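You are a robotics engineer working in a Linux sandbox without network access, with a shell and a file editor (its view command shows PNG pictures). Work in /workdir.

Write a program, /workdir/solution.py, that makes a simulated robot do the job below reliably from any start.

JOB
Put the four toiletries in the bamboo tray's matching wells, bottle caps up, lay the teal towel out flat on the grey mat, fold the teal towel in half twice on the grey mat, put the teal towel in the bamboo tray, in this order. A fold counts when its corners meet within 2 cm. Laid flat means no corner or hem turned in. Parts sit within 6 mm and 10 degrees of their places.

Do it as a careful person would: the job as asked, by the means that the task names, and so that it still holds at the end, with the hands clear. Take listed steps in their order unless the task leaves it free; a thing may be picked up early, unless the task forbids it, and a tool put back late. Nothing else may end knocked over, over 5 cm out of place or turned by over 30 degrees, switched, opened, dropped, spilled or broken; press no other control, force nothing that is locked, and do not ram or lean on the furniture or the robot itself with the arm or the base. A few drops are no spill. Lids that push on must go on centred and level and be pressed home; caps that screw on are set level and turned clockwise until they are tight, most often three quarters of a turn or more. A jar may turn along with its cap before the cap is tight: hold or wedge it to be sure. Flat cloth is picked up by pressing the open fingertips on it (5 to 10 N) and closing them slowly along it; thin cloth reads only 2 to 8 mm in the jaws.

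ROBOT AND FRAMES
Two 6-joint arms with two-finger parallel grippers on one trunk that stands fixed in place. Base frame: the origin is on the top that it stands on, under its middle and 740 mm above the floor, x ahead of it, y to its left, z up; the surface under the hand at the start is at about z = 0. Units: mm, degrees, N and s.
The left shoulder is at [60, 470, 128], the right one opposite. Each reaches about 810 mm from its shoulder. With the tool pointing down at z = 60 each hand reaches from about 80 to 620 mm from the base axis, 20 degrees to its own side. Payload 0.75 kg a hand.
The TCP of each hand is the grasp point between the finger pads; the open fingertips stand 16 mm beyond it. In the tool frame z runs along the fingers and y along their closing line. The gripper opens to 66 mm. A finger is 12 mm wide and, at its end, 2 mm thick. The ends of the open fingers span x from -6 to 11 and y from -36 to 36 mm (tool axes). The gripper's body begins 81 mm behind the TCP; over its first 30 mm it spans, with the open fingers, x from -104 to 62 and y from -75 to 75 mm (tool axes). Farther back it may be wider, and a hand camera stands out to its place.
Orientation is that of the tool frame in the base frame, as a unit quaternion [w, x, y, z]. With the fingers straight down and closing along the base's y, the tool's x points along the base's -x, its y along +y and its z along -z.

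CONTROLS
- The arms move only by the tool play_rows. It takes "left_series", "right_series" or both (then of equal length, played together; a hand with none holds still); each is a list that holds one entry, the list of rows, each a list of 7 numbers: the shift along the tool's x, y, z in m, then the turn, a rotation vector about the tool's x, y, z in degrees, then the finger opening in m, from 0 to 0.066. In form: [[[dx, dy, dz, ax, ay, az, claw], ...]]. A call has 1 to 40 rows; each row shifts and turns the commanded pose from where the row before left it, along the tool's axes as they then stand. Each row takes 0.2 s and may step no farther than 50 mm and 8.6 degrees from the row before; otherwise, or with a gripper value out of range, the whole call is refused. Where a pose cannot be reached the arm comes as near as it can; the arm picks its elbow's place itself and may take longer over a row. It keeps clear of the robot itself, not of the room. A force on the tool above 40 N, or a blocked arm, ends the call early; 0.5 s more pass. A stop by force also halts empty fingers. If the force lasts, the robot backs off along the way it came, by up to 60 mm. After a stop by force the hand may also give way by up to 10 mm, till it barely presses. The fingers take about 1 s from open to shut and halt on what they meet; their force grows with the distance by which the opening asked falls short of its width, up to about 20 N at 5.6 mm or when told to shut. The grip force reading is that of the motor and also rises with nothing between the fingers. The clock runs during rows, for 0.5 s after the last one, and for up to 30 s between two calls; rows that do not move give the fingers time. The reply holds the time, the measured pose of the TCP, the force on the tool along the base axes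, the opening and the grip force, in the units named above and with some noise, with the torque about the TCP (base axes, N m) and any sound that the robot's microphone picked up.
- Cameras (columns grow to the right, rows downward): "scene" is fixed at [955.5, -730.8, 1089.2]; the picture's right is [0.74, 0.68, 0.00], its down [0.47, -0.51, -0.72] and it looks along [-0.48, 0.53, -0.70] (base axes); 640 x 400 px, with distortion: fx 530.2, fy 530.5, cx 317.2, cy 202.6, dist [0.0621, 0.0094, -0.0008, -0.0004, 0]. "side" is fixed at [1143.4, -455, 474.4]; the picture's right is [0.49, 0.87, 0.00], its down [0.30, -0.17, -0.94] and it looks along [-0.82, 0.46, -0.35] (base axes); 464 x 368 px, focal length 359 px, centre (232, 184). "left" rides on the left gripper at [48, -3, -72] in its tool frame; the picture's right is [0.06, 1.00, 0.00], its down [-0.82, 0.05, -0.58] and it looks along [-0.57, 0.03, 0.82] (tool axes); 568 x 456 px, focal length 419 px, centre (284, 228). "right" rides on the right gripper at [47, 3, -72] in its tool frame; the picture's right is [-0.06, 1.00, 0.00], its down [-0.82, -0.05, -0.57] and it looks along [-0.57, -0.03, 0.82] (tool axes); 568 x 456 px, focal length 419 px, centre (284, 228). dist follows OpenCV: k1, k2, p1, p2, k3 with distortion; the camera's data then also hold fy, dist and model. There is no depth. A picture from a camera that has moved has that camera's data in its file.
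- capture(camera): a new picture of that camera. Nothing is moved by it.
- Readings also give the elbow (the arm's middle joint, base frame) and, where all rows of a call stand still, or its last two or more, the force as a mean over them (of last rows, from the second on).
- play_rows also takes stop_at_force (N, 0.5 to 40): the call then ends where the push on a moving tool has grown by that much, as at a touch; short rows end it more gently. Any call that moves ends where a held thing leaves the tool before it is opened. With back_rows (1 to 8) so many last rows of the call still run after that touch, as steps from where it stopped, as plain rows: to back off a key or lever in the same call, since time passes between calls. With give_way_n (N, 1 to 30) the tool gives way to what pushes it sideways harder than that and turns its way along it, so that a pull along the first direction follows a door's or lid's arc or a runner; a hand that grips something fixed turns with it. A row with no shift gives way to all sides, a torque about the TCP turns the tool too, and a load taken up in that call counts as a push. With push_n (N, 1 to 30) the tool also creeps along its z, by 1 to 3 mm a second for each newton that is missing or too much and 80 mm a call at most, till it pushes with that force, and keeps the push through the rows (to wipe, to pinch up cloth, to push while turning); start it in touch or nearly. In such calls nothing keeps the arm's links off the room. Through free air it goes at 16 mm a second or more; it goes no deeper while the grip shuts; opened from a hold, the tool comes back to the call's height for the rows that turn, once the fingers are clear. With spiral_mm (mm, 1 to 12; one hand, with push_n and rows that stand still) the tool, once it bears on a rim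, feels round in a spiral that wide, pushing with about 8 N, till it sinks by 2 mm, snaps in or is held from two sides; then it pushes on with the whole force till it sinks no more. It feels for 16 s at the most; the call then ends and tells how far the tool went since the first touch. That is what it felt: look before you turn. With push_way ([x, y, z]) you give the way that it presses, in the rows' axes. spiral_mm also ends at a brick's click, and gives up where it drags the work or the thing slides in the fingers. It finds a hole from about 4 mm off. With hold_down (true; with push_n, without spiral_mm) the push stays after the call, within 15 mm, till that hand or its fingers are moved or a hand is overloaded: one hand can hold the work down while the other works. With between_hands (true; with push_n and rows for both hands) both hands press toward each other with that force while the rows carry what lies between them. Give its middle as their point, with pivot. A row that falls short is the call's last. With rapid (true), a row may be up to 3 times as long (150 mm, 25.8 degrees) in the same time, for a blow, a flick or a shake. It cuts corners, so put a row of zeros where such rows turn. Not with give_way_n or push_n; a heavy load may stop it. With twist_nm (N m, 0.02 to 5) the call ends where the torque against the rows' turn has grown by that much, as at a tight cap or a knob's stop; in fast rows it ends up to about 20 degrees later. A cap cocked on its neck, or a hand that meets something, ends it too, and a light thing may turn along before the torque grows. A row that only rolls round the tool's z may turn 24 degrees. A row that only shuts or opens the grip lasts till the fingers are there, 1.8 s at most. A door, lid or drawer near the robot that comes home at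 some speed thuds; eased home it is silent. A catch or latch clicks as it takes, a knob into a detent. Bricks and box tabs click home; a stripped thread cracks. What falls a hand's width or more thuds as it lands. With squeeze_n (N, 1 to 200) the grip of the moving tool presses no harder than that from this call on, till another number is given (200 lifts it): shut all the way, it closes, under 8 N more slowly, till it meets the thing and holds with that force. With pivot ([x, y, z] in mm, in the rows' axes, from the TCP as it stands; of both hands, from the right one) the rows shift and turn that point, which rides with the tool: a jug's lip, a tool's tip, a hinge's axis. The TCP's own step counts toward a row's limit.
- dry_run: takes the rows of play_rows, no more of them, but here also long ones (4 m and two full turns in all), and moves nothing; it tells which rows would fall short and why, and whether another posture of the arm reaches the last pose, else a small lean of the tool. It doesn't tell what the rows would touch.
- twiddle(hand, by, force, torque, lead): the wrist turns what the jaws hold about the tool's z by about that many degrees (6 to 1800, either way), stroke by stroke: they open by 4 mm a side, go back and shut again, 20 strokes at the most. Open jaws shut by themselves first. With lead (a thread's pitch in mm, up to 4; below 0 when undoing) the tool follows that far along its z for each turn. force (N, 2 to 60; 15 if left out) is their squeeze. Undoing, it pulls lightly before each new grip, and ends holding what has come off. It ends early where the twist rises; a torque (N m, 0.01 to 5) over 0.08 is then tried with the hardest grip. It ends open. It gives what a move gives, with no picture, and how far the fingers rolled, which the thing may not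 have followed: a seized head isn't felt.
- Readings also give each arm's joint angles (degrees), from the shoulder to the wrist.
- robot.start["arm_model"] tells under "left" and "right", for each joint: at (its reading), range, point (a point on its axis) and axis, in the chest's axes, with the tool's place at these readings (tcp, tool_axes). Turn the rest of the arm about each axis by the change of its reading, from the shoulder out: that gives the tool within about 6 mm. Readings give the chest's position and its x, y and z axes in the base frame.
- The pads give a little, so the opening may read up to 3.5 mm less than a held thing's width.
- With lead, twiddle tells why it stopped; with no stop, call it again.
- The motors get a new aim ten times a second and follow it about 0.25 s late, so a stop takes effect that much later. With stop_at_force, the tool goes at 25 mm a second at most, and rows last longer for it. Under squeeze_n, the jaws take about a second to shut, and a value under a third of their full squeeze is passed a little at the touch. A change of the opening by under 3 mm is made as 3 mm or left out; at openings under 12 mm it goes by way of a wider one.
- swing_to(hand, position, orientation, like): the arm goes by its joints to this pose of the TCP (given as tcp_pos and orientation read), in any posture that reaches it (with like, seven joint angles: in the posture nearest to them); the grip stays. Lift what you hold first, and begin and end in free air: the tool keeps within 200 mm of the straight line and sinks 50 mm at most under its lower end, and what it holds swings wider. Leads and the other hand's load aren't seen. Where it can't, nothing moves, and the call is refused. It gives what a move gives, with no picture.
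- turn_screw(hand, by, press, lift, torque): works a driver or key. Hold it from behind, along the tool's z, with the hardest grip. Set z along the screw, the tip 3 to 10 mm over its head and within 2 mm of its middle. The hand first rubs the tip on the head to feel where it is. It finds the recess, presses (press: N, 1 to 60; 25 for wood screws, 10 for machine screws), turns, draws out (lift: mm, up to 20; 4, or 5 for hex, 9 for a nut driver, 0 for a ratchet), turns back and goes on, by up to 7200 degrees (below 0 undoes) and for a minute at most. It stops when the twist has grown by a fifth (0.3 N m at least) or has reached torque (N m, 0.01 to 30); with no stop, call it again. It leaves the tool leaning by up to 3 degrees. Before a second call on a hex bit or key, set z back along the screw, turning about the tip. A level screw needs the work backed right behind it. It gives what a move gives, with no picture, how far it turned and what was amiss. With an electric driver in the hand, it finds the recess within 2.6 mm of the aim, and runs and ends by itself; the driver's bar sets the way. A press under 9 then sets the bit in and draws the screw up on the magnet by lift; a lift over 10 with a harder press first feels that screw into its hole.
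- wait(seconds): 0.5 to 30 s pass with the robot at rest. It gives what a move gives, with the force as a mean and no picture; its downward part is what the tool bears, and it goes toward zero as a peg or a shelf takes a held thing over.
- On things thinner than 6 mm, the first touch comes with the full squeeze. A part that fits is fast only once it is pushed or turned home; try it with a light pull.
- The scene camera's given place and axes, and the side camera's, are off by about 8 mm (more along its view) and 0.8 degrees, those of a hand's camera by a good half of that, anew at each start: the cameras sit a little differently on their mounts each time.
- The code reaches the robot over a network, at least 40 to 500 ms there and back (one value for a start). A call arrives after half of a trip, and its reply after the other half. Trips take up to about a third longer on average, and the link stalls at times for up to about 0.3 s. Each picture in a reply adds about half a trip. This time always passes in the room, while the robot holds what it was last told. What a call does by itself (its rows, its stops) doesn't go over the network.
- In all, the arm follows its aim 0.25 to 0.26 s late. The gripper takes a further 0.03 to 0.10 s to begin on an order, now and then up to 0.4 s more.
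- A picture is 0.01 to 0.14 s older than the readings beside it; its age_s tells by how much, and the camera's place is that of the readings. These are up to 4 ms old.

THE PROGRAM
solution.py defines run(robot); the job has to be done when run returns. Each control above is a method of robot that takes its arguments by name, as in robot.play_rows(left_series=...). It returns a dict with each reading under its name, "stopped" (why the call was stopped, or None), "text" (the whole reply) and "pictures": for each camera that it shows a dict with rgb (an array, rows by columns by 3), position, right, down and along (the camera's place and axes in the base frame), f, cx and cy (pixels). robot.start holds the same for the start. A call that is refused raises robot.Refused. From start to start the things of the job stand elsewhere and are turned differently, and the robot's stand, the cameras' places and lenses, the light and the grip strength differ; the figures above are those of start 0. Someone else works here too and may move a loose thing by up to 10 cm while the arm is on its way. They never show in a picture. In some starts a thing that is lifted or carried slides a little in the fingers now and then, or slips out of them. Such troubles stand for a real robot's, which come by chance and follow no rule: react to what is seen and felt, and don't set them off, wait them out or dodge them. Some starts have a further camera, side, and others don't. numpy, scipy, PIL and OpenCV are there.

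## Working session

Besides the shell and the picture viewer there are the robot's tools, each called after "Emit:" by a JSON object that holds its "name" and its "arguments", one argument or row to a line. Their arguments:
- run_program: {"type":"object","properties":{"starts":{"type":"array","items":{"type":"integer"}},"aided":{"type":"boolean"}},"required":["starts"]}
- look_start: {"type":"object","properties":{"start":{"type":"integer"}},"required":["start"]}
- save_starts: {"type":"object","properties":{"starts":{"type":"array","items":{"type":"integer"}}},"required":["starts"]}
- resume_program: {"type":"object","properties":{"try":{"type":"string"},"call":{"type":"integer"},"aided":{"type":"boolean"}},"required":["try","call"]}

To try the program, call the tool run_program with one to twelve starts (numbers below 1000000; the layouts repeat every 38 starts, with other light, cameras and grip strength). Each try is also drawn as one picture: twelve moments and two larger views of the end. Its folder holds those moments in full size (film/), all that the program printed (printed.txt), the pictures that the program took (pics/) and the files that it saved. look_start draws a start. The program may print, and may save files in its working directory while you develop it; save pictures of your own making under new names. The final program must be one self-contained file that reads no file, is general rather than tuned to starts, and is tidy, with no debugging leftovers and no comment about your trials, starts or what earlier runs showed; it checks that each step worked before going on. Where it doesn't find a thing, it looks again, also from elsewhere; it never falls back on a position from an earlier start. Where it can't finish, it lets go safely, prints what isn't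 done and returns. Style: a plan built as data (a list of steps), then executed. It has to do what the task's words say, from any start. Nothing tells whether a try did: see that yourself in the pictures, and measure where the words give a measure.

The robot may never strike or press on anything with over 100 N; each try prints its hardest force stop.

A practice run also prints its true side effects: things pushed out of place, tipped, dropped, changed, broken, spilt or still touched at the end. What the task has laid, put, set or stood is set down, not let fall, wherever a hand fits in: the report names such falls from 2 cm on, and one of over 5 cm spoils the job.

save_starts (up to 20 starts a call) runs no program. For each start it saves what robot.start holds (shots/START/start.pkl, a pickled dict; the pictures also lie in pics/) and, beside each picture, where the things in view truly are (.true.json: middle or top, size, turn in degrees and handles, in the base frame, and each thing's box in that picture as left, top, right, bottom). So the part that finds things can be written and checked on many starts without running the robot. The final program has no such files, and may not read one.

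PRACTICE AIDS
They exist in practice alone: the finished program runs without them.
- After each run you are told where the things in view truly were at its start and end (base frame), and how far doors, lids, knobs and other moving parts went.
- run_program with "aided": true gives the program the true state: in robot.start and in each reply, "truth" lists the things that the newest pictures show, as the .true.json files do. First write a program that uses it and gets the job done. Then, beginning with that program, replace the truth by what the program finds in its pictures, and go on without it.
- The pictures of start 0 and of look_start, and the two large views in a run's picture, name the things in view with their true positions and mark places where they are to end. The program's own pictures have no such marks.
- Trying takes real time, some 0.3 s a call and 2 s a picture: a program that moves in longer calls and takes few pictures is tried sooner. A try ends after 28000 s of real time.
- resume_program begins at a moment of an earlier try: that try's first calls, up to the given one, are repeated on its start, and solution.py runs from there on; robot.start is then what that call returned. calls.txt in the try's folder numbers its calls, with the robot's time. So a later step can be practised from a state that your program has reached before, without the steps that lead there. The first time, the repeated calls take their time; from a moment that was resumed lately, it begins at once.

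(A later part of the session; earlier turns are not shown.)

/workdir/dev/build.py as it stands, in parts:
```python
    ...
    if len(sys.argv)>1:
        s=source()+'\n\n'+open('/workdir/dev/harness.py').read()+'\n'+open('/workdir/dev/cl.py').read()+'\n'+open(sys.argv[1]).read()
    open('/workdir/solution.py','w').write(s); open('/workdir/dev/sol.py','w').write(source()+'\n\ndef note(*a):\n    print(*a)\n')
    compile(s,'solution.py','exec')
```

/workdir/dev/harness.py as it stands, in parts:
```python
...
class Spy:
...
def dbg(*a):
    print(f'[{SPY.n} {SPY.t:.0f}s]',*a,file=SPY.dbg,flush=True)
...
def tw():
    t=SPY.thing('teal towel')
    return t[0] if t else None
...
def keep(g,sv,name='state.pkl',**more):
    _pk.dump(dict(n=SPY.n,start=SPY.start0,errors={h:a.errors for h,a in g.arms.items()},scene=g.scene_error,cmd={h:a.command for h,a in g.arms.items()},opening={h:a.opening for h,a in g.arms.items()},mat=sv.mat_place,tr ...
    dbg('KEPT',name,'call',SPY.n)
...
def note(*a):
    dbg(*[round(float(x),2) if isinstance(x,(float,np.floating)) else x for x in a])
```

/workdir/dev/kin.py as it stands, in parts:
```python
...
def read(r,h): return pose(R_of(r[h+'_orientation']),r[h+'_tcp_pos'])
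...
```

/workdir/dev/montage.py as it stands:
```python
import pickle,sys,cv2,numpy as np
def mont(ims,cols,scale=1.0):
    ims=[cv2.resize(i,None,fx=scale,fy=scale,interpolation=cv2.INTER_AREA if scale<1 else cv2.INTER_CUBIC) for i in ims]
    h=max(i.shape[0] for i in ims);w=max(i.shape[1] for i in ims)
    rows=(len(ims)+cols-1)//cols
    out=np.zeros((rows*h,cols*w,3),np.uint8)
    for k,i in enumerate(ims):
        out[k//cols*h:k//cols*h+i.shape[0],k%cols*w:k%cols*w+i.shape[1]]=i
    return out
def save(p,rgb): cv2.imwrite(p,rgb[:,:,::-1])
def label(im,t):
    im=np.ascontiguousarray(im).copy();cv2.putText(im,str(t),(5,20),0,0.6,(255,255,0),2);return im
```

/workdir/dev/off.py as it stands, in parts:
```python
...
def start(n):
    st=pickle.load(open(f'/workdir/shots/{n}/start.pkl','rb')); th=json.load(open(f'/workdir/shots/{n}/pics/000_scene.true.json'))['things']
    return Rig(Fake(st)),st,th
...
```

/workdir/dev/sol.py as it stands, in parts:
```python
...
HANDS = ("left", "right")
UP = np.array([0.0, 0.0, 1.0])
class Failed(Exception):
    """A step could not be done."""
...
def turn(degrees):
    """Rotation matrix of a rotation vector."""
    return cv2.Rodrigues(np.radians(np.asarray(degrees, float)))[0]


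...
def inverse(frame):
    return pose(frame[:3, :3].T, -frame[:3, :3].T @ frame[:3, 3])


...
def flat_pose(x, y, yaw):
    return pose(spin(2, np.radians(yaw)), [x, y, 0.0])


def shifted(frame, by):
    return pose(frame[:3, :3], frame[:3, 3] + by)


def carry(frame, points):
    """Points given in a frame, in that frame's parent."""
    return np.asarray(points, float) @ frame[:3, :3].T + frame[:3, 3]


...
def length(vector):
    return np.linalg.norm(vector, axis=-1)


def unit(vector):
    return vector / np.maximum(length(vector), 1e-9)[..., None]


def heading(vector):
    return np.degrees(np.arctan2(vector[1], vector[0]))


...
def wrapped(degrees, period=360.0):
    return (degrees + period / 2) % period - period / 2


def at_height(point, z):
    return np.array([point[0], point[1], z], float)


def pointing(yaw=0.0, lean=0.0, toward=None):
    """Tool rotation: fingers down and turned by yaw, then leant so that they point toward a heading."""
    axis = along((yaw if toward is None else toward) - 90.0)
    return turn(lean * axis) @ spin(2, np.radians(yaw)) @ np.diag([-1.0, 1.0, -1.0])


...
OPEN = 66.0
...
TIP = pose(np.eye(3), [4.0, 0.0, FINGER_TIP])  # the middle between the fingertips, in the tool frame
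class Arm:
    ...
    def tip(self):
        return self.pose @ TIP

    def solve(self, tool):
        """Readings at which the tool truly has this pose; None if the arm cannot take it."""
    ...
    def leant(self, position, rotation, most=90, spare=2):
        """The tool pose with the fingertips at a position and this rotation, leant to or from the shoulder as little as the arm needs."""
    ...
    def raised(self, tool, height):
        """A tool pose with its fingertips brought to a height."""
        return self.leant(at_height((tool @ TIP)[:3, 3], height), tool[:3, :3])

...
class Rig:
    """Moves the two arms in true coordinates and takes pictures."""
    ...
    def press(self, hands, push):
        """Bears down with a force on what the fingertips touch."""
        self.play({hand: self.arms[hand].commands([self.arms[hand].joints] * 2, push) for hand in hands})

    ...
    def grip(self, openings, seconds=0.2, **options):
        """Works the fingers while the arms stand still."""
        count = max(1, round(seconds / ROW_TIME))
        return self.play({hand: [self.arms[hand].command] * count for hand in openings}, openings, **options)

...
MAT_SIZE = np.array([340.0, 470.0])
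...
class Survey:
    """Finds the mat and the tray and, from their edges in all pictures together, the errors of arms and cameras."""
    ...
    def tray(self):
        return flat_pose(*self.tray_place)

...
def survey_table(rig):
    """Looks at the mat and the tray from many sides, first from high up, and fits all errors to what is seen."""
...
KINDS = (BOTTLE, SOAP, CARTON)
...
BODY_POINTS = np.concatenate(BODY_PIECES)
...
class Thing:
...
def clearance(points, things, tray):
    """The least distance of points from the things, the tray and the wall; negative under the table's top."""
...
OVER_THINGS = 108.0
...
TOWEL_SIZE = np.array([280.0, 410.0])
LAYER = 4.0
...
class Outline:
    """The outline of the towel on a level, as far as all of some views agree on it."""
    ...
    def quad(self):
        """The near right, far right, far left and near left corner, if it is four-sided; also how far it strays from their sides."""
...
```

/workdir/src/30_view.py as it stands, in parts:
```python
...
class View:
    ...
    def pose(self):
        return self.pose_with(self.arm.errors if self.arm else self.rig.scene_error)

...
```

View /workdir/view/a.png

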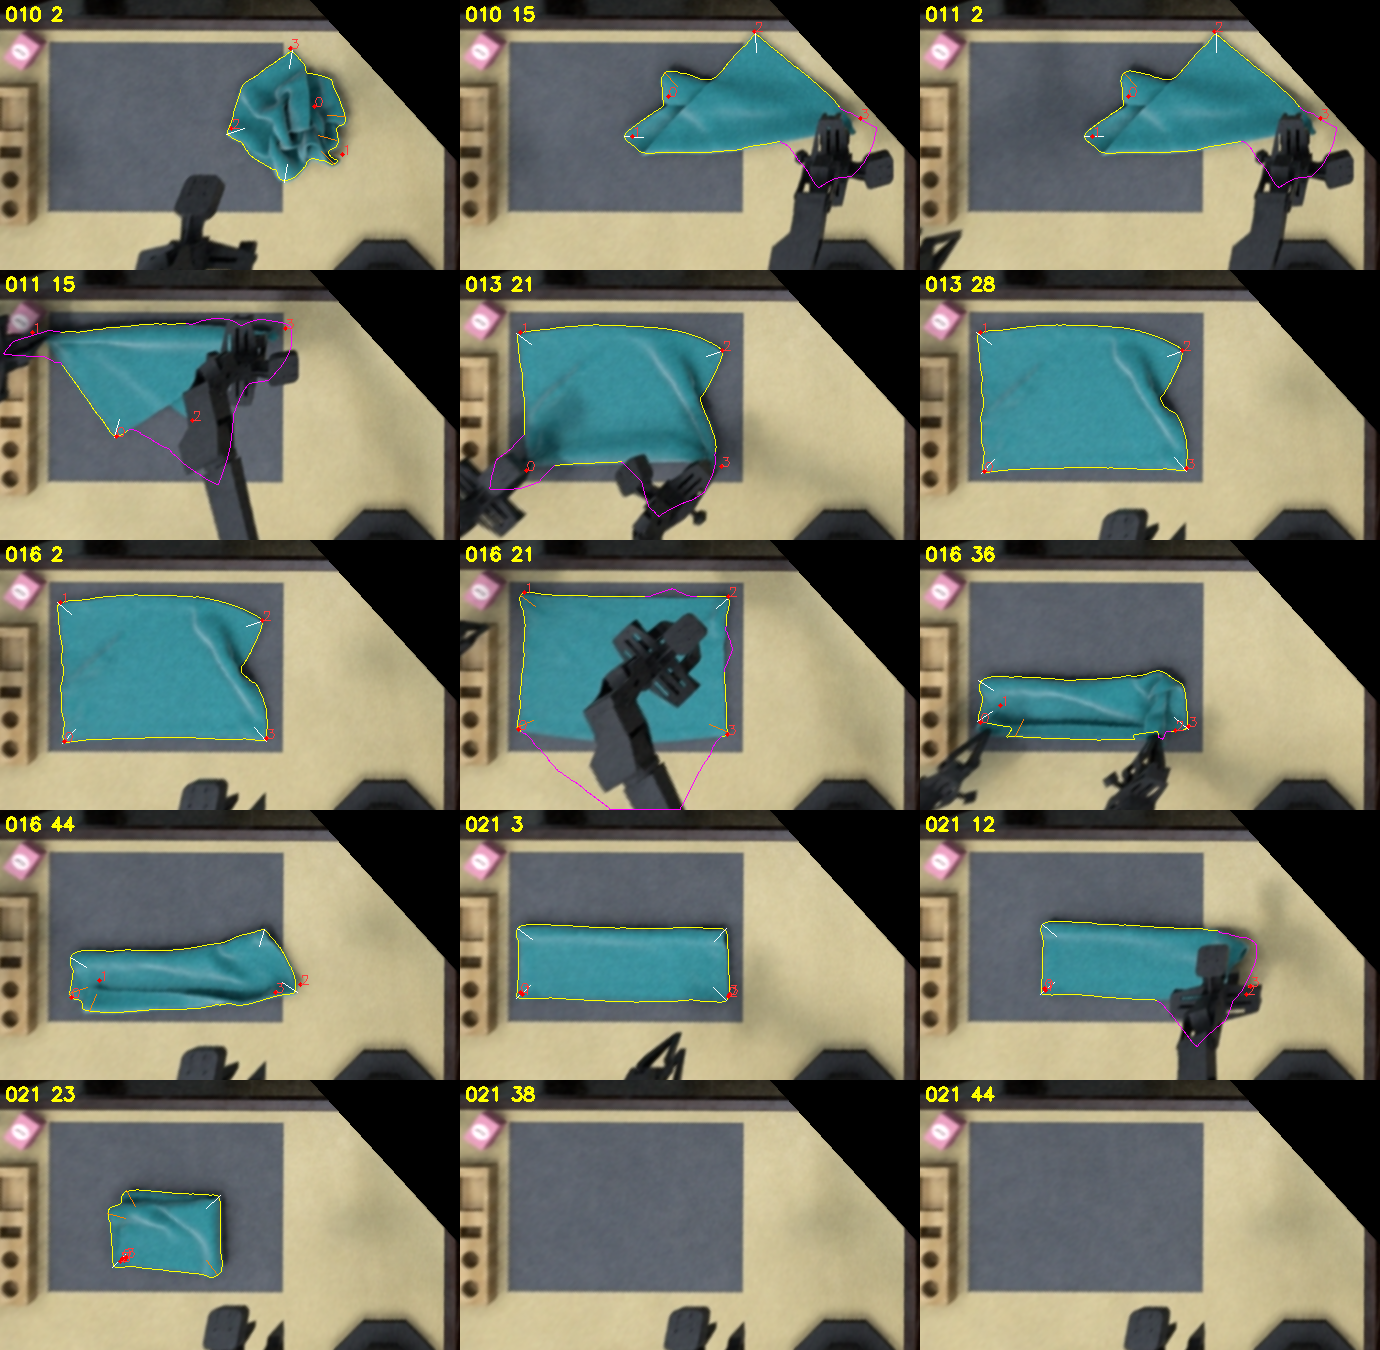

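```bash
cd /workdir && cat > src/80_cloth.py <<'E'


# ---------------------------------------------------------------- handling cloth

PINCH_PUSH = 7.0
LEAST_GAP = 2.0
SIDE = {"left": 1, "right": -1}


@dataclass
class Pinch:
    """Where the fingertips come down, the heading across their closing line, and how wide they stand."""
    point: np.ndarray
    yaw: float
    opening: float
    tilt: tuple = (0.0, 0.0, 0.0)  # a rotation vector that sets one finger lower
    play: tuple = (0,)  # by how much the yaw may be off
    later: list = ()  # stations that the hand has to take with this hold


def corner_pinch(corner, later=()):
    """A pinch across a corner's bisector; its yaw points out of the cloth."""
    return Pinch(corner.point + CORNER_INSET * corner.inward, heading(-corner.inward), 50.0, play=(0, -15, 15, -30, 30), later=later)


CORNER_INSET = 38.0


class Hands:
    """Pinches, carries and lets go of cloth. A station is (fingertips' position, yaw of the pinch[, tilt of the tool])."""

    def __init__(self, rig, survey):
        self.rig, self.survey, self.arms = rig, survey, rig.arms
        self.things = []
        self.holds = {}  # for each hand that holds cloth, how far the tool's yaw is from its pinch's

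    def tool_at(self, hand, station, offset):
        position, yaw, *tilt = station
        return self.arms[hand].leant(position, turn(np.sum(tilt + [np.zeros(3)], axis=0)) @ pointing(yaw + offset))

    def room(self, tool):
        """How far the hand's body is from the toiletries, the tray and the wall."""
        return clearance(carry(tool, BODY_POINTS), self.things, self.survey.tray)

    def best_hold(self, hand, pinch):
        """The tool's pose for a pinch and its yaw's offset: with a level closing line, and free to go on to the later stations."""
        arm, options = self.arms[hand], []
        for flip, play in itertools.product((0, 180), pinch.play):
            try:
                later = [self.tool_at(hand, station, flip + play) for station in pinch.later]
            except Failed:
                continue
            for lean in sorted(range(-36, 37, 6), key=abs):
                wanted = turn(pinch.tilt) @ pointing(pinch.yaw + flip + play, lean)
                try:
                    tool = arm.leant(pinch.point, wanted, most=8)
                except Failed:
                    continue
                rolls = np.degrees([arm.solve(each)[5] for each in [tool] + later])
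                room = min(self.room(each) for each in [tool] + later)
                if room > 2 and np.abs(np.diff(rolls)).max(initial=0) < 170:
                    cost = (0.3 * abs(lean) + 170 * abs(tool[2, 1] - wanted[2, 1]) + 0.3 * abs(play) + 0.03 * np.abs(rolls).max()
                            + max(0, np.abs(rolls).max() - 150) + max(0, 15 - room))
                    options.append((cost, tool, flip + play))
        if not options:
            raise Failed(f"the {hand} hand cannot take the towel at {pinch.point.round()}")
        return min(options, key=lambda option: option[0])[1:]

    def can_take(self, pinches):
        try:
            return all(self.best_hold(hand, pinch) for hand, pinch in pinches.items())
        except Failed:
            return False

    def move(self, ways, **options):
        stopped = self.rig.move(ways, **options)
        if stopped:
            raise Failed(stopped)

    def travel(self, goals, openings):
        """Takes empty hands to poses, over the towel and the toiletries."""
        ways = {}
        for hand, goal in goals.items():
            arm = self.arms[hand]
            ways[hand] = [arm.raised(tool, max(OVER_THINGS, (tool @ TIP)[2, 3])) for tool in (arm.pose, goal)] + [goal]
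        self.move(ways, openings=openings, rest=1)

    def take(self, pinches):
        """Presses the open fingertips on the cloth, closes them slowly, lifts them a little and checks that they hold it."""
        holds = {hand: self.best_hold(hand, pinch) for hand, pinch in pinches.items()}
        tools = {hand: tool for hand, (tool, _) in holds.items()}
        note("pinch", *[f"{hand} {(tool @ TIP)[:3, 3].round()} {tool[:3, 2].round(2)} {holds[hand][1]}" for hand, tool in tools.items()])

        def over(height):
            return {hand: self.arms[hand].raised(tool, (tool @ TIP)[2, 3] + height) for hand, tool in tools.items()}

        self.travel(over(40), {hand: pinch.opening for hand, pinch in pinches.items()})
        self.move(over(12), speed=80)
        self.rig.move(tools, speed=40, push=PINCH_PUSH, rest=1)
        self.rig.press(tools, PINCH_PUSH)
        note("pressed", *[self.arms[hand].pose[:3, 3] - tool[:3, 3] for hand, tool in tools.items()])
        self.holds.update({hand: offset for hand, (_, offset) in holds.items()})
        self.shut(list(tools))
        self.move(over(18), speed=60)
        note("gaps", *[self.arms[hand].gap for hand in tools])
        self.check_holds()

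    def shut(self, hands):
        """Closes the fingers along the cloth, going on where its giving way ends a call early."""
        for _ in range(5):
            widest = max(self.arms[hand].opening for hand in hands)
            stopped = widest > 16 and self.rig.grip({hand: min(12, self.arms[hand].opening) for hand in hands}, (widest - 12) / 40)
            if not (stopped or self.rig.grip({hand: 0 for hand in hands})):
                return
            for hand in hands:
                self.arms[hand].opening = min(OPEN, self.arms[hand].gap)
            if max(self.arms[hand].gap for hand in hands) > 9:
                self.rig.press(hands, PINCH_PUSH)
        raise Failed("the fingers do not close on the towel")

    def check_holds(self):
        for hand in self.holds:
            if self.arms[hand].gap < LEAST_GAP:
                raise Failed(f"the {hand} hand has no hold on the towel")

    def lead(self, stations, speed=120.0):
        """Carries the cloth through stations, as many for each hand, and checks that it is still held."""
        self.move({hand: [self.tool_at(hand, station, self.holds[hand]) for station in way] for hand, way in stations.items()}, speed=speed, rest=1)
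        self.check_holds()

    def let_go(self, hands, opening=40.0, away=(0.0, 0.0, 0.0)):
        """Opens the fingers, draws them out of the cloth and lifts them."""
        self.rig.grip({hand: opening for hand in hands}, 0.4)
        ways = {}
        for hand in hands:
            self.holds.pop(hand)
            arm = self.arms[hand]
            out = arm.raised(shifted(arm.pose, away), arm.tip[2, 3] + 35)
            ways[hand] = [out, arm.raised(out, max(OVER_THINGS, arm.tip[2, 3] + 50))]
        self.move(ways, speed=80)

    def put_down(self):
        """Lowers whatever the hands still hold onto the mat and lets go of it."""
        for hand in list(self.holds):
            arm = self.arms[hand]
            if arm.gap >= LEAST_GAP and arm.tip[2, 3] > 45:
                spot = np.clip(arm.tip[:3, 3], [250, -480, 0], [480, self.survey.mat_place[1] + 120, 400])
                self.rig.move({hand: [arm.leant(at_height(spot, z), arm.pose[:3, :3]) for z in (spot[2], 40)]}, speed=120)
            self.let_go([hand], OPEN)
E
cat > src/85_towel.py <<'E'


# ---------------------------------------------------------------- laying out, folding and packing the towel

HELD_APART = TOWEL_SIZE[1] - np.sqrt(2) * CORNER_INSET - 2
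DRAW_OUT = [([400, -50, 480], 45), ([400, 20, 510], 45), ([400, -100, 400], 45), ([400, -300, 150], -45), ([400, -430, 60], -90), ([400, -490, 30], -90)]


class Towel:
    """Lays the towel out on the mat, folds it and puts it in the tray."""

    def __init__(self, rig, survey):
        self.rig, self.survey, self.arms = rig, survey, rig.arms
        self.hands = Hands(rig, survey)
        self.last_spread = 0

    # ------------------------------------------------------------ looking

    def look(self, z=LAYER / 2):
        """The towel's outline, from the scene camera and from the free hands, which go to where they see it best."""
        try:
            points = Outline([self.rig.look("scene")], z, self.hands.things).points
        except Failed:
            points = carry(self.survey.mat, [[-140, -450, 0], [140, 400, 0]])
        x = np.clip(points[:, 0].min() - 20, 190, 330)
        ys = {"left": np.clip(points[:, 1].max() - 80, 60, 500), "right": np.clip(points[:, 1].min() + 80, -500, -140)}
        free = [hand for hand in HANDS if hand not in self.hands.holds]
        self.hands.travel({hand: self.arms[hand].leant([x, ys[hand], 250], pointing()) for hand in free}, {hand: OPEN for hand in free})
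        outline = Outline([self.rig.look(camera) for camera in ["scene"] + free], z, self.hands.things)
        note("look", truth_note(outline))
        return outline

    # ------------------------------------------------------------ laying it flat

    def is_flat(self, outline):
        corners, stray = outline.quad()
        sides = np.array([length(corners[k].point - corners[k - 1].point) for k in range(4)])
        note("flat?", sides, stray, [round(corner.angle) for corner in corners], np.array([corner.blunt for corner in corners]), outline.area / TOWEL_SIZE.prod())
        return (all(corner.square for corner in corners) and stray < 12 and outline.area > 0.95 * TOWEL_SIZE.prod()
                and np.all(np.abs(sides - np.tile(TOWEL_SIZE[::-1], 2)) < 14))

    def on_mat(self, outline):
        return np.all(np.abs(carry(inverse(self.survey.mat), outline.points)[:, :2]) < MAT_SIZE / 2)

    def lay_flat(self):
        for _ in range(10):
            outline = self.look()
            flat = self.is_flat(outline)
            if flat and self.on_mat(outline):
                return
            for way, pinches in self.long_edges(outline):
                if (way != self.last_spread or flat) and self.hands.can_take(pinches):
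                    self.hands.take(pinches)
                    self.spread(way)
                    break
            else:
                self.open_up(outline)
        raise Failed("the towel does not come to lie flat")

    def long_edges(self, outline):
        """The long edges that lie open, the far one first: which way the towel is laid down by it, and the pinches at its ends."""
        found = []
        for left, right in itertools.permutations([corner for corner in outline.corners() if 55 < corner.angle < 120 and corner.blunt < 10], 2):
            chord = left.point - right.point
            across = np.cross(unit(chord), UP)
            way = -int(np.sign(left.inward @ across))
            if (365 < length(chord) < 435 and chord[1] > 150 and way * (right.inward @ across) < 0
                    and min((left.edges @ -unit(chord)).max(), (right.edges @ unit(chord)).max()) > 0.8):
                stations = self.spread_stations(way)
                found.append((way, {hand: corner_pinch(corner, stations[hand]) for hand, corner in zip(HANDS, (left, right))}))
        return sorted(found, key=lambda pair: -pair[0])

    def spread_stations(self, way):
        """How the hands hang the towel up by a long edge and lay it down: away from the robot onto the mat (1), or toward it (-1)."""
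        x, y = self.survey.mat_place[:2]
        if way > 0:
            end = x + (HELD_APART + TOWEL_SIZE[0] - TOWEL_SIZE[1]) / 2 - 10
            path = [(end - 200, 290), (170, 290), (180, 255), (end - 60, 35), (end, 8)]
        else:
            path, y = [(420, 290), (520, 310), (520, 265), (290, 45), (230, 10)], min(y, -20)
        return {hand: [([x, y + SIDE[hand] * HELD_APART / 2, z], SIDE[hand] * (90 - 45 * way)) for x, z in path] for hand in HANDS}

    def spread(self, way):
        note("spread", way)
        self.last_spread, stations = way, self.spread_stations(way)
        halfway = {}
        for hand, ((position, yaw), *_) in stations.items():
            now = heading(-self.arms[hand].pose[:3, 0]) - self.hands.holds[hand]
            halfway[hand] = at_height((self.arms[hand].tip[:3, 3] + position) / 2, 170), yaw + wrapped(now - yaw) / 2
        self.hands.lead({hand: [halfway[hand]] + stations[hand][:2] for hand in HANDS})
        self.rig.robot.wait(seconds=0.5)
        self.hands.lead({hand: stations[hand][2:] for hand in HANDS})
        self.hands.let_go(HANDS)

    def draw_out(self, corners):
        """Hangs the towel from one of these corners and lays it down at full length; gives the true corner that then trails."""
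        pinch = next((pinch for pinch in map(corner_pinch, corners) if self.hands.can_take({"right": pinch})), None)
        if pinch is None:
            raise Failed("no corner of the towel is within reach")
        self.hands.take({"right": pinch})
        first = at_height((pinch.point + DRAW_OUT[0][0]) / 2, 250), pinch.yaw
        self.hands.holds["right"] = wrapped(self.hands.holds["right"])
        self.hands.lead({"right": [first] + DRAW_OUT[:2]}, speed=160)
        self.rig.robot.wait(seconds=0.5)
        self.hands.lead({"right": DRAW_OUT[2:]})
        held = self.arms["right"].tip[:3, 3]
        tail = max(self.look().corners(), key=lambda corner: length(corner.point - held))
        note("tail", tail.point, tail.angle, length(tail.point - held))
        return tail, length(tail.point - held)

    def open_up(self, outline):
        """Gets hold of a long edge of a heaped towel by way of its diagonal, and spreads it."""
        corners = sorted(outline.corners(widest=160), key=lambda corner: abs(corner.angle - 85) + 3 * corner.blunt)
        for _ in range(3):
            tail, span = self.draw_out(corners)
            if span > 415:
                break
            self.hands.let_go(["right"])
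            corners = [tail]
        span = min(span, length(TOWEL_SIZE) - CORNER_INSET) - CORNER_INSET
        y = self.survey.mat_place[1] - 30
        stations = {hand: [([x, y + SIDE[hand] * span / 2, z], SIDE[hand] * 90) for x, z in [(330, 300), (300, 200), (400, 100), (510, 30), (510, 10)]]
                    for hand in HANDS}
        self.hands.take({"left": corner_pinch(tail, stations["left"])})
        self.hands.lead({hand: [(at_height((self.arms[hand].tip[:3, 3] + way[0][0]) / 2, 190), way[0][1]), way[0]] for hand, way in stations.items()})
        self.rig.robot.wait(seconds=0.5)
        self.hands.lead({hand: way[1:] for hand, way in stations.items()})
        self.hands.let_go(["right"])
        held = self.arms["left"].tip[:3, 3]
        tips = [corner for corner in self.look().corners() if 310 < length(corner.point - held) < 410 and corner.point[0] < held[0] - 100]
        if not tips:
            raise Failed("no second corner of the towel shows")
        self.hands.take({"right": corner_pinch(min(tips, key=lambda corner: abs(corner.angle - 90)), self.spread_stations(-1)["right"])})
        self.spread(-1)
E
cat >> dev/harness.py <<'E'
def truth_note(o):
    t=tw()
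    if not t: return ''
    return f"open {t['lies_open']} top {t['top_z']} own {np.array(t['own_corners']).astype(int).tolist()} seen {[(*c.point[:2].round().astype(int).tolist(),round(c.angle)) for c in o.corners()]}"
E
cat > dev/exp_w1.py <<'E'
def run(robot):
    robot=Spy(robot); g=Rig(robot); robot.rig=g
    try:
        sv=survey_table(g); keep(g,sv,'cal.pkl'); T=Towel(g,sv)
        for k in range(3):
            try:
                T.lay_flat(); keep(g,sv,'flat.pkl'); break
            except Failed as f:
                dbg('FAILED',f); T.hands.put_down()
    except Exception: dbg(_tb.format_exc())
E
sed -i 's/^def note(\*a):\\n    print(\*a)\\n//' dev/build.py; python3 - <<'E'
p='/workdir/dev/build.py'; s=open(p).read()
s=s.replace("+'\\n'+open('/workdir/dev/cl.py').read()","")
s=s.replace("def note(*a):\\n    print(*a)\\n","def note(*a):\\n    print(*a)\\ndef truth_note(o):\\n    return 0\\n")
open(p,'w').write(s)
E
cat dev/build.py; python3 dev/build.py dev/exp_w1.py
cat > /tmp/a.py <<'E'
import sys; sys.path.insert(0,'/workdir/dev')
from off import *
g,st,th=start(0)
for mx,my in ((385,20),(435,-80),(435,20),(385,-80)):
    sv=Survey.__new__(Survey); sv.mat_place=np.array([mx,my,0.]); sv.tray_place=np.array([mx-47,my+390,0.]); T=Towel(g,sv); H=T.hands
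    H.things=[Thing(k,shifted(sv.tray@flat_pose(*w[:2],0),UP*k.floor)) for k in KINDS for w in k.wells]
    print('mat',mx,my)
    ways=[('far',T.spread_stations(1)),('near',T.spread_stations(-1)),('draw',{'right':DRAW_OUT}),('diag',{hand: [([x, my-30 + SIDE[hand] * 210, z], SIDE[hand] * 90) for x, z in [(330, 300), (300, 200), (400, 100), (510, 30), (510, 10)]] for hand in HANDS})]
    for name,S in ways[:4 if mx==385 and my==20 else 2]+ways[3:]:
        for h in S:
            for off in (0,180):
                out=[]
                for s in S[h]:
                    try:
                        t=H.tool_at(h,s,off); q=np.degrees(g.arms[h].solve(t)); out.append(f'{np.degrees(np.arccos(-t[2,2])):.0f}/{q[5]:.0f}/{min(99,H.room(t)):.0f}')
                    except Failed: out.append('X')
                print('  ',name,h,off,' '.join(out))
E
python3 /tmp/a.py
```

```text
import glob,re
def source(notes=True):
    s=''.join(open(f).read() for f in sorted(glob.glob('/workdir/src/*.py'))).rstrip('\n')+'\n'
    return s if notes else re.sub(r'(?m)^ *note\(.*\n','',s)
if __name__=='__main__':
    import sys
    s=source(False)
    if len(sys.argv)>1:
        s=source()+'\n\n'+open('/workdir/dev/harness.py').read()+'\n'+open(sys.argv[1]).read()
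    open('/workdir/solution.py','w').write(s); open('/workdir/dev/sol.py','w').write(source()+'\n\ndef note(*a):\n    print(*a)\ndef truth_note(o):\n    return 0\n')
    compile(s,'solution.py','exec')
mat 385 20
   far left 0 0/95/99 0/112/99 0/111/99 0/81/65 0/77/68
   far left 180 0/-84/99 0/-66/99 0/-68/99 0/-98/65 0/-102/68
   far right 0 0/98/99 0/115/99 0/113/99 0/85/99 0/81/99
   far right 180 0/-80/99 0/-64/99 0/-65/99 0/-94/99 0/-98/99
   near left 0 X 26/169/99 18/169/99 34/-171/-7 0/-163/31
   near left 180 6/-4/99 28/-11/99 20/-11/99 0/9/72 0/16/49
   near right 0 X 22/166/99 14/166/99 X 0/-167/99
   near right 180 0/-8/99 24/-14/99 16/-14/99 0/5/99 0/13/99
   draw right 0 58/6/99 74/10/99 34/2/99 0/71/99 0/96/99 0/86/99
   draw right 180 X 72/-170/99 X 0/-108/99 0/-83/99 0/-93/99
   diag left 0 0/135/99 0/138/99 0/128/99 0/121/89 0/121/69
   diag left 180 0/-45/99 0/-41/99 0/-51/93 0/-59/72 0/-59/56
   diag right 0 0/132/99 0/136/99 0/126/99 0/119/99 0/119/99
   diag right 180 0/-47/99 0/-43/99 0/-53/99 0/-61/99 0/-61/99
   diag left 0 0/135/99 0/138/99 0/128/99 0/121/89 0/121/69
   diag left 180 0/-45/99 0/-41/99 0/-51/93 0/-59/72 0/-59/56
   diag right 0 0/132/99 0/136/99 0/126/99 0/119/99 0/119/99
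   diag right 180 0/-47/99 0/-43/99 0/-53/99 0/-61/99 0/-61/99
mat 435 -80
   far left 0 2/98/99 0/118/99 0/117/99 0/86/65 6/83/59
   far left 180 2/-81/99 0/-61/99 0/-62/99 0/-93/65 6/-97/59
   far right 0 0/82/99 0/107/99 0/105/99 0/72/99 0/69/99
   far right 180 0/-97/99 0/-71/99 0/-74/99 0/-107/99 0/-111/99
   near left 0 X X X 0/-167/58 0/-159/37
   near left 180 16/1/99 36/-6/99 28/-6/99 0/13/49 0/20/36
   near right 0 0/165/99 16/160/99 6/160/99 X X
   near right 180 0/-14/99 18/-20/99 8/-20/99 0/-2/99 0/6/99
   diag left 0 2/144/99 0/147/99 0/137/99 0/129/54 0/129/38
   diag left 180 4/-36/99 0/-33/99 0/-42/91 2/-50/57 0/-50/45
   diag right 0 0/118/99 0/121/99 0/113/99 0/108/99 0/108/99
   diag right 180 0/-60/99 0/-57/99 0/-66/99 0/-71/99 0/-71/99
mat 435 20
   far left 0 0/89/99 0/112/99 0/111/99 0/78/65 0/74/68
   far left 180 0/-90/99 0/-66/99 0/-68/99 0/-101/65 0/-105/68
   far right 0 0/93/99 0/115/99 0/113/99 0/81/99 0/78/99
   far right 180 0/-86/99 0/-64/99 0/-65/99 0/-98/99 0/-101/99
   near left 0 X 26/169/99 18/169/99 34/-171/8 0/-163/61
   near left 180 6/-4/99 28/-11/99 20/-11/99 0/9/73 0/16/61
   near right 0 X 22/166/99 14/166/99 X 0/-167/99
   near right 180 0/-8/99 24/-14/99 16/-14/99 0/5/99 0/13/99
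   diag left 0 0/135/99 0/138/99 0/128/99 0/121/54 0/121/38
   diag left 180 0/-45/99 0/-41/99 0/-51/91 0/-59/62 0/-59/45
   diag right 0 0/132/99 0/136/99 0/126/99 0/119/99 0/119/99
   diag right 180 0/-47/99 0/-43/99 0/-53/99 0/-61/99 0/-61/99
mat 385 -80
   far left 0 0/103/99 0/118/99 0/117/99 0/90/65 0/86/68
   far left 180 0/-76/99 0/-61/99 0/-62/99 0/-89/65 0/-93/68
   far right 0 0/87/99 0/107/99 0/105/99 0/75/99 0/71/99
   far right 180 0/-91/99 0/-71/99 0/-74/99 0/-104/99 0/-108/99
   near left 0 X X X 0/-167/58 0/-159/23
   near left 180 16/1/99 36/-6/99 28/-6/99 0/13/47 0/20/23
   near right 0 0/165/99 16/160/99 6/160/99 X X
   near right 180 0/-14/99 18/-20/99 8/-20/99 0/-2/99 0/6/99
   diag left 0 2/144/99 0/147/99 0/137/99 0/129/89 0/129/69
   diag left 180 4/-36/99 0/-33/99 0/-42/93 2/-50/69 0/-50/56
   diag right 0 0/118/99 0/121/99 0/113/99 0/108/99 0/108/99
   diag right 180 0/-60/99 0/-57/99 0/-66/99 0/-71/99 0/-71/99
```

```bash
cd /workdir && python3 - <<'E'
p='src/85_towel.py'; s=open(p).read()
s=s.replace("""DRAW_OUT = [([400, -50, 480], 45), ([400, 20, 510], 45), ([400, -100, 400], 45), ([400, -300, 150], -45), ([400, -430, 60], -90), ([400, -490, 30], -90)]
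""","""HANG_UP = [[400, -50, 480], [400, 20, 510]]
DRAW_OUT = [[400, -100, 400], [400, -300, 150], [400, -430, 60], [400, -490, 30]]
""")
s=s.replace("""        first = at_height((pinch.point + DRAW_OUT[0][0]) / 2, 250), pinch.yaw
        self.hands.holds["right"] = wrapped(self.hands.holds["right"])
        self.hands.lead({"right": [first] + DRAW_OUT[:2]}, speed=160)
        self.rig.robot.wait(seconds=0.5)
        self.hands.lead({"right": DRAW_OUT[2:]})
""","""        raised = 45 - self.hands.holds["right"]
        self.hands.lead({"right": [(point, raised) for point in [at_height((pinch.point + HANG_UP[0]) / 2, 250)] + HANG_UP]}, speed=160)
        self.rig.robot.wait(seconds=0.5)
        self.hands.lead({"right": list(zip(DRAW_OUT, (raised, -90, -90, -90)))})
""")
s=s.replace("""corner_pinch(tail, stations["left"])""","""corner_pinch(tail, stations["left"] + self.spread_stations(-1)["left"])""")
open(p,'w').write(s)
E
python3 dev/build.py dev/exp_w1.py
```

```text
(no output)
```

Emit:
{"name": "run_program", "arguments": {
  "starts": [1,24,28,40,47,49],
  "aided": true
}}

```text
start 1: the program ran to its end; ended at 230 s after 108 calls; force stops 0; side effects: none; picture: runs/025_start1/film.png
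truly, at the start (base frame, mm): boxed soap middle [526.0, 456.0, 11.0], turned 27.0 degrees; toothpaste carton middle [566.0, 204.0, 38.0], turned -102.0 degrees; little shampoo bottle middle [520.0, 274.0, 39.0], turned 68.0 degrees; little shampoo bottle middle [421.0, 573.0, 39.0], turned 33.0 degrees; teal towel middle [398.0, -383.0, 21.0], its own corners [[405.0, -428.0, 3.0], [307.0, -450.0, 10.0], [436.0, -258.0, 3.0], [533.0, -410.0, 3.0]], 32% lying open; grey mat top [385.0, -30.0, 0.0], turned 90.0 degrees; bamboo tray top [338.0, 391.0, 6.0], turned 90.0 degrees; bamboo tray middle [338.0, 360.0, 12.0], turned 90.0 degrees
truly, at the end (base frame, mm): boxed soap middle [526.0, 456.0, 11.0], turned 27.0 degrees; toothpaste carton middle [566.0, 204.0, 38.0], turned -102.0 degrees; little shampoo bottle middle [520.0, 274.0, 39.0], turned 68.0 degrees; little shampoo bottle middle [421.0, 573.0, 39.0], turned 33.0 degrees; teal towel middle [435.0, -153.0, 12.0], its own corners [[537.0, 21.0, 4.0], [548.0, -39.0, 3.0], [476.0, -350.0, 24.0], [400.0, -230.0, 3.0]], 39% lying open; grey mat top [385.0, -30.0, 0.0], turned 90.0 degrees; bamboo tray top [338.0, 391.0, 6.0], turned 90.0 degrees; bamboo tray middle [338.0, 360.0, 12.0], turned 90.0 degrees

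start 24: the program ran to its end; ended at 149 s after 82 calls; force stops 0; side effects: wg towel is still touched; picture: runs/025_start24/film.png
truly, at the start (base frame, mm): boxed soap middle [587.0, 204.0, 11.0], turned 164.0 degrees; toothpaste carton middle [429.0, 537.0, 38.0], turned 144.0 degrees; little shampoo bottle middle [560.0, 432.0, 39.0], turned -12.0 degrees; little shampoo bottle middle [576.0, 332.0, 39.0], turned -89.0 degrees; teal towel middle [399.0, -403.0, 20.0], its own corners [[427.0, -431.0, 3.0], [360.0, -513.0, 16.0], [344.0, -287.0, 3.0], [534.0, -332.0, 5.0]], 33% lying open; grey mat top [435.0, -80.0, 0.0], turned 90.0 degrees; bamboo tray top [388.0, 341.0, 6.0], turned 90.0 degrees; bamboo tray middle [388.0, 310.0, 12.0], turned 90.0 degrees
truly, at the end (base frame, mm): boxed soap middle [587.0, 204.0, 11.0], turned 164.0 degrees; toothpaste carton middle [429.0, 537.0, 38.0], turned 144.0 degrees; little shampoo bottle middle [560.0, 432.0, 39.0], turned -12.0 degrees; little shampoo bottle middle [576.0, 332.0, 39.0], turned -89.0 degrees; teal towel middle [389.0, -270.0, 16.0], its own corners [[386.0, -122.0, 3.0], [422.0, -126.0, 21.0], [407.0, -524.0, 11.0], [447.0, -248.0, 22.0]], 31% lying open; grey mat top [435.0, -80.0, 0.0], turned 90.0 degrees; bamboo tray top [388.0, 341.0, 6.0], turned 90.0 degrees; bamboo tray middle [388.0, 310.0, 12.0], turned 90.0 degrees

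start 28: the program ran to its end; ended at 220 s after 122 calls; force stops 0; side effects: wg towel is still touched; picture: runs/025_start28/film.png
truly, at the start (base frame, mm): boxed soap middle [530.0, 334.0, 11.0], turned -65.0 degrees; toothpaste carton middle [530.0, 628.0, 38.0], turned -156.0 degrees; little shampoo bottle middle [512.0, 517.0, 39.0], turned -173.0 degrees; little shampoo bottle middle [534.0, 440.0, 39.0], turned 144.0 degrees; teal towel middle [340.0, -344.0, 20.0], its own corners [[363.0, -382.0, 3.0], [259.0, -434.0, 17.0], [321.0, -210.0, 4.0], [477.0, -330.0, 3.0]], 33% lying open; grey mat top [385.0, 20.0, 0.0], turned 90.0 degrees; bamboo tray top [338.0, 441.0, 6.0], turned 90.0 degrees; bamboo tray middle [338.0, 410.0, 12.0], turned 90.0 degrees
truly, at the end (base frame, mm): boxed soap middle [530.0, 334.0, 11.0], turned -65.0 degrees; toothpaste carton middle [530.0, 628.0, 38.0], turned -156.0 degrees; little shampoo bottle middle [512.0, 517.0, 39.0], turned -173.0 degrees; little shampoo bottle middle [534.0, 440.0, 39.0], turned 144.0 degrees; teal towel middle [388.0, -288.0, 16.0], its own corners [[397.0, -516.0, 3.0], [369.0, -367.0, 3.0], [373.0, -114.0, 42.0], [441.0, -166.0, 19.0]], 35% lying open; grey mat top [385.0, 20.0, 0.0], turned 90.0 degrees; bamboo tray top [338.0, 441.0, 6.0], turned 90.0 degrees

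start 40: the program ran to its end; ended at 151 s after 81 calls; force stops 0; side effects: wg towel is still touched; picture: runs/025_start40/film.png
truly, at the start (base frame, mm): boxed soap middle [529.0, 256.0, 11.0], turned 83.0 degrees; toothpaste carton middle [549.0, 385.0, 38.0], turned 10.0 degrees; little shampoo bottle middle [357.0, 556.0, 39.0], turned 119.0 degrees; little shampoo bottle middle [540.0, 462.0, 39.0], turned 42.0 degrees; teal towel middle [422.0, -357.0, 21.0], its own corners [[448.0, -384.0, 3.0], [376.0, -462.0, 10.0], [349.0, -208.0, 3.0], [566.0, -333.0, 3.0]], 35% lying open; grey mat top [385.0, -30.0, 0.0], turned 90.0 degrees; bamboo tray top [338.0, 391.0, 6.0], turned 90.0 degrees; bamboo tray middle [338.0, 360.0, 12.0], turned 90.0 degrees
truly, at the end (base frame, mm): boxed soap middle [529.0, 256.0, 11.0], turned 83.0 degrees; toothpaste carton middle [549.0, 385.0, 38.0], turned 10.0 degrees; little shampoo bottle middle [357.0, 556.0, 39.0], turned 119.0 degrees; little shampoo bottle middle [540.0, 462.0, 39.0], turned 42.0 degrees; teal towel middle [398.0, -309.0, 14.0], its own corners [[404.0, -290.0, 3.0], [432.0, -77.0, 11.0], [465.0, -378.0, 3.0], [371.0, -469.0, 7.0]], 41% lying open; grey mat top [385.0, -30.0, 0.0], turned 90.0 degrees; bamboo tray top [338.0, 391.0, 6.0], turned 90.0 degrees; bamboo tray middle [338.0, 360.0, 12.0], turned 90.0 degrees

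start 47: the program ran to its end; ended at 263 s after 141 calls; force stops 0; side effects: none; picture: runs/025_start47/film.png
truly, at the start (base frame, mm): boxed soap middle [537.0, 223.0, 11.0], turned -68.0 degrees; toothpaste carton middle [520.0, 398.0, 38.0], turned 166.0 degrees; little shampoo bottle middle [433.0, 551.0, 39.0], turned -137.0 degrees; little shampoo bottle middle [556.0, 465.0, 39.0], turned -144.0 degrees; teal towel middle [429.0, -360.0, 22.0], its own corners [[444.0, -400.0, 3.0], [343.0, -438.0, 13.0], [443.0, -229.0, 3.0], [545.0, -376.0, 4.0]], 30% lying open; grey mat top [385.0, -30.0, 0.0], turned 90.0 degrees; bamboo tray top [338.0, 391.0, 6.0], turned 90.0 degrees; bamboo tray middle [338.0, 360.0, 12.0], turned 90.0 degrees
truly, at the end (base frame, mm): boxed soap middle [537.0, 223.0, 11.0], turned -68.0 degrees; toothpaste carton middle [520.0, 398.0, 38.0], turned 166.0 degrees; little shampoo bottle middle [433.0, 551.0, 39.0], turned -137.0 degrees; little shampoo bottle middle [556.0, 465.0, 39.0], turned -144.0 degrees; teal towel middle [417.0, -303.0, 13.0], its own corners [[391.0, -320.0, 3.0], [410.0, -475.0, 21.0], [432.0, -131.0, 28.0], [462.0, -117.0, 3.0]], 41% lying open; grey mat top [385.0, -30.0, 0.0], turned 90.0 degrees; bamboo tray top [338.0, 391.0, 6.0], turned 90.0 degrees; bamboo tray middle [338.0, 360.0, 12.0], turned 90.0 degrees

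start 49: the program ran to its end; ended at 310 s after 146 calls; force stops 0; side effects: wg towel is still touched; picture: runs/025_start49/film.png
truly, at the start (base frame, mm): boxed soap middle [573.0, 194.0, 11.0], turned 26.0 degrees; toothpaste carton middle [541.0, 486.0, 38.0], turned 141.0 degrees; little shampoo bottle middle [556.0, 293.0, 39.0], turned -102.0 degrees; little shampoo bottle middle [620.0, 361.0, 39.0], turned 45.0 degrees; teal towel middle [402.0, -459.0, 22.0], its own corners [[429.0, -487.0, 3.0], [353.0, -562.0, 14.0], [361.0, -335.0, 3.0], [542.0, -417.0, 3.0]], 31% lying open; grey mat top [435.0, -80.0, 0.0], turned 90.0 degrees; bamboo tray top [388.0, 341.0, 6.0], turned 90.0 degrees; bamboo tray middle [388.0, 310.0, 12.0], turned 90.0 degrees
truly, at the end (base frame, mm): boxed soap middle [573.0, 194.0, 11.0], turned 26.0 degrees; toothpaste carton middle [541.0, 486.0, 38.0], turned 141.0 degrees; little shampoo bottle middle [556.0, 293.0, 39.0], turned -102.0 degrees; little shampoo bottle middle [620.0, 361.0, 39.0], turned 45.0 degrees; teal towel middle [378.0, -304.0, 18.0], its own corners [[388.0, -128.0, 54.0], [386.0, -146.0, 3.0], [362.0, -376.0, 4.0], [397.0, -386.0, 7.0]], 32% lying open; grey mat top [435.0, -80.0, 0.0], turned 90.0 degrees; bamboo tray top [388.0, 341.0, 6.0], turned 90.0 degrees; bamboo tray middle [388.0, 310.0, 12.0], turned 90.0 degrees
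```

```bash
cd /workdir; for s in 1 24 28 40 47 49; do echo == $s; grep -v -E "flat\?|pressed|look" runs/025_start$s/dbg.txt | cut -c1-130 | head -22; done
```

```text
== 1
[21 31s] KEPT cal.pkl call 21
[26 39s] pinch right [ 497. -396.    0.] [ 0.  0. -1.] 0
[33 56s] gaps 3.5
[36 70s] STOP stopped in row 31 (right hand): the held thing left the tool; the commanded pose is now the measured one
[36 70s] FAILED stopped in row 31 (right hand): the held thing left the tool; the commanded pose is now the measured one
[43 79s] pinch right [ 458. -179.    0.] [ 0.  0. -1.] 0
[50 101s] gaps 4.5
[57 118s] tail [324.5 -89.6   0. ] 75.67 404.74
[59 123s] pinch right [ 356. -111.    0.] [ 0.  0. -1.] 180
[64 135s] STOP stopped in row 5 (right hand): the held thing left the tool; the commanded pose is now the measured one
[67 140s] gaps 9.8
[74 157s] tail [ 460.3 -108.5    0. ] 85.44 383.91
[76 163s] pinch right [ 453. -146.    0.] [ 0.  0. -1.] 0
[83 177s] gaps 4.5
[90 194s] tail [ 480.7 -122.6    0. ] 93.35 373.67
[92 199s] FAILED the left hand cannot take the towel at [ 448. -142.    0.]
[97 204s] pinch right [ 449. -142.    0.] [ 0.  0. -1.] 0
[102 218s] STOP stopped in row 5 (right hand): the held thing left the tool; the commanded pose is now the measured one
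[105 222s] gaps 3.5
[106 226s] STOP stopped in row 12 (right hand): the held thing left the tool; the commanded pose is now the measured one
[106 226s] FAILED stopped in row 12 (right hand): the held thing left the tool; the commanded pose is now the measured one
== 24
[21 25s] KEPT cal.pkl call 21
[26 31s] pinch right [ 495. -341.    0.] [ 0.  0. -1.] 0
[33 44s] gaps 3.7
[40 60s] tail [ 405.8 -118.8    0. ] 99.29 369.67
[42 64s] pinch right [ 423. -153.    0.] [ 0.  0. -1.] 0
[49 80s] gaps 9.9
[56 96s] tail [ 491.9 -103.1    0. ] 91.68 394.9
[58 100s] pinch right [ 466. -131.    0.] [ 0.  0. -1.] 0
[65 115s] gaps 4.4
[72 130s] tail [418.3 -87.5   0. ] 98.67 402.91
[74 134s] pinch left [ 407. -124.    0.] [-0.  -0.6 -0.8] 195
[79 146s] STOP stopped in row 5 (left hand): the held thing left the tool; the commanded pose is now the measured one
[82 149s] gaps 7.8
[82 149s] Traceback (most recent call last):
  File "solution.py", line 1744, in run
    T.lay_flat(); keep(g,sv,'flat.pkl'); break
    ~~~~~~~~~~^^
  File "solution.py", line 1600, in lay_flat
    self.open_up(outline)
    ~~~~~~~~~~~~^^^^^^^^^
  File "solution.py", line 1667, in open_up
    self.hands.lead({hand: [(at_height((self.arms[hand].tip[:3, 3] + way[0][0]) / 2, 190), way[0][1]), way[0]] for hand, way in st
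== 28
[21 24s] KEPT cal.pkl call 21
[26 30s] pinch right [ 438. -326.    0.] [ 0.  0. -1.] 0
[33 45s] gaps 3.9
[40 61s] tail [409. -69.   0.] 93.08 421.72
[40 61s] pinch left [ 408. -107.    0.] [-0.  -0.5 -0.9] 180
[47 76s] gaps 3.6
[56 93s] FAILED no second corner of the towel shows
[63 102s] pinch right [403. 103.   0.] [ 0.6  0.1 -0.8] 210
[68 113s] STOP stopped in row 5 (right hand): the held thing left the tool; the commanded pose is now the measured one
[71 116s] gaps 7.3
[78 131s] tail [ 468.8 -116.2    0. ] 50.0 380.56
[80 134s] pinch right [ 457. -152.    0.] [ 0.  0. -1.] 0
[87 147s] gaps 5.0
[94 162s] tail [428.8 -92.    0. ] 29.88 399.02
[96 166s] pinch right [ 435. -129.    0.] [ 0.  0. -1.] 0
[101 178s] STOP stopped in row 5 (right hand): the held thing left the tool; the commanded pose is now the measured one
[104 187s] gaps 7.3
[111 202s] tail [ 349.5 -100.2    0. ] 114.94 391.78
[113 206s] pinch left [ 384. -116.    0.] [ 0.5 -0.2 -0.9] 180
[118 215s] STOP stopped in row 3 (left hand): the held thing left the tool; the commanded pose is now the measured one
[122 220s] gaps 2.8
[122 220s] Traceback (most recent call last):
== 40
[21 24s] KEPT cal.pkl call 21
[26 30s] pinch right [ 354. -248.    0.] [ 0.  0. -1.] 0
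[33 45s] gaps 4.4
[40 62s] tail [371.6 -99.7   0. ] 129.27 389.35
[42 65s] pinch right [ 364. -137.    0.] [ 0.  0. -1.] 0
[49 80s] gaps 7.8
[56 96s] tail [ 375.7 -124.4    0. ] 140.4 362.98
[58 100s] pinch right [ 395. -157.    0.] [ 0.  0. -1.] 0
[65 117s] gaps 4.2
[72 134s] tail [417.7 -71.9   0. ] 101.35 414.4
[74 137s] pinch left [ 406. -108.    0.] [-0.  -0.5 -0.9] 195
[81 151s] gaps 3.7
[81 151s] Traceback (most recent call last):
  File "solution.py", line 1744, in run
    T.lay_flat(); keep(g,sv,'flat.pkl'); break
    ~~~~~~~~~~^^
  File "solution.py", line 1600, in lay_flat
    self.open_up(outline)
    ~~~~~~~~~~~~^^^^^^^^^
  File "solution.py", line 1667, in open_up
    self.hands.lead({hand: [(at_height((self.arms[hand].tip[:3, 3] + way[0][0]) / 2, 190), way[0][1]), way[0]] for hand, way in st
    ~~~~~~~~~~~~~~~^^^^^^^^^^^^^^^^^^^^^^^^^^^^^^^^^^^^^^^^^^^^^^^^^^^^^^^^^^^^^^^^^^^^^^^^^^^^^^^^^^^^^^^^^^^^^^^^^^^^^^^^^^^^^^^
== 47
[21 24s] KEPT cal.pkl call 21
[26 30s] pinch right [ 375. -414.    0.] [ 0.  0. -1.] 180
[33 43s] gaps 10.8
[40 58s] tail [ 464.9 -226.3    0. ] 104.95 271.86
[42 62s] pinch right [ 428. -235.    0.] [ 0.  0. -1.] 0
[49 79s] gaps 8.8
[56 95s] tail [ 443. -146.    0.] 86.55 353.93
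[58 100s] pinch right [ 442. -184.    0.] [ 0.  0. -1.] 0
[65 116s] gaps 4.4
[72 132s] tail [ 495.5 -114.9    0. ] 88.14 380.51
[74 136s] FAILED the left hand cannot take the towel at [ 465. -137.    0.]
[79 140s] pinch right [ 465. -137.    0.] [ 0.  0. -1.] 0
[86 155s] gaps 4.3
[93 170s] tail [377.7 -69.2   0. ] 99.92 417.27
[93 170s] pinch left [ 375. -107.    0.] [-0.  -0.4 -0.9] 180
[100 184s] gaps 4.2
[109 202s] FAILED no second corner of the towel shows
[116 210s] pinch right [373.  50.   0.] [ 0.3 -0.1 -0.9] 195
[123 224s] gaps 6.8
[130 238s] tail [ 452.9 -107.5    0. ] 107.57 383.16
[132 242s] pinch right [ 446. -145.    0.] [ 0.  0. -1.] 0
[139 259s] STOP stopped in row 3 (right hand): the held thing left the tool; the commanded pose is now the measured one
== 49
[21 34s] KEPT cal.pkl call 21
[26 41s] pinch right [ 502. -424.    0.] [ 0.  0. -1.] 0
[33 58s] gaps 4.2
[40 76s] tail [312.1 -49.7   0. ] 89.03 450.98
[40 76s] pinch left [318. -87.   0.] [ 0.  -0.1 -1. ] 180
[47 94s] gaps 4.3
[56 114s] pinch right [ 356. -171.    0.] [ 0.  0. -1.] 180
[63 130s] gaps 5.5
[63 130s] spread -1
[73 150s] pinch right [201.  46.   0.] [ 0.  0. -1.] 180
[80 165s] gaps 0.0
[80 165s] FAILED the right hand has no hold on the towel
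[87 172s] pinch right [ 229. -256.    0.] [ 0.  0. -1.] 180
[94 189s] gaps 4.9
[101 206s] tail [ 383.5 -140.     0. ] 50.72 352.86
[103 211s] pinch right [ 374. -177.    0.] [ 0.  0. -1.] 0
[108 221s] STOP stopped in row 2 (right hand): the held thing left the tool; the commanded pose is now the measured one
[112 228s] gaps 11.8
[119 246s] tail [ 438.9 -141.3    0. ] 129.49 351.45
[121 251s] pinch right [ 440. -179.    0.] [ 0.  0. -1.] 0
[126 266s] STOP stopped in row 3 (right hand): the held thing left the tool; the commanded pose is now the measured one
[130 272s] gaps 4.5
```

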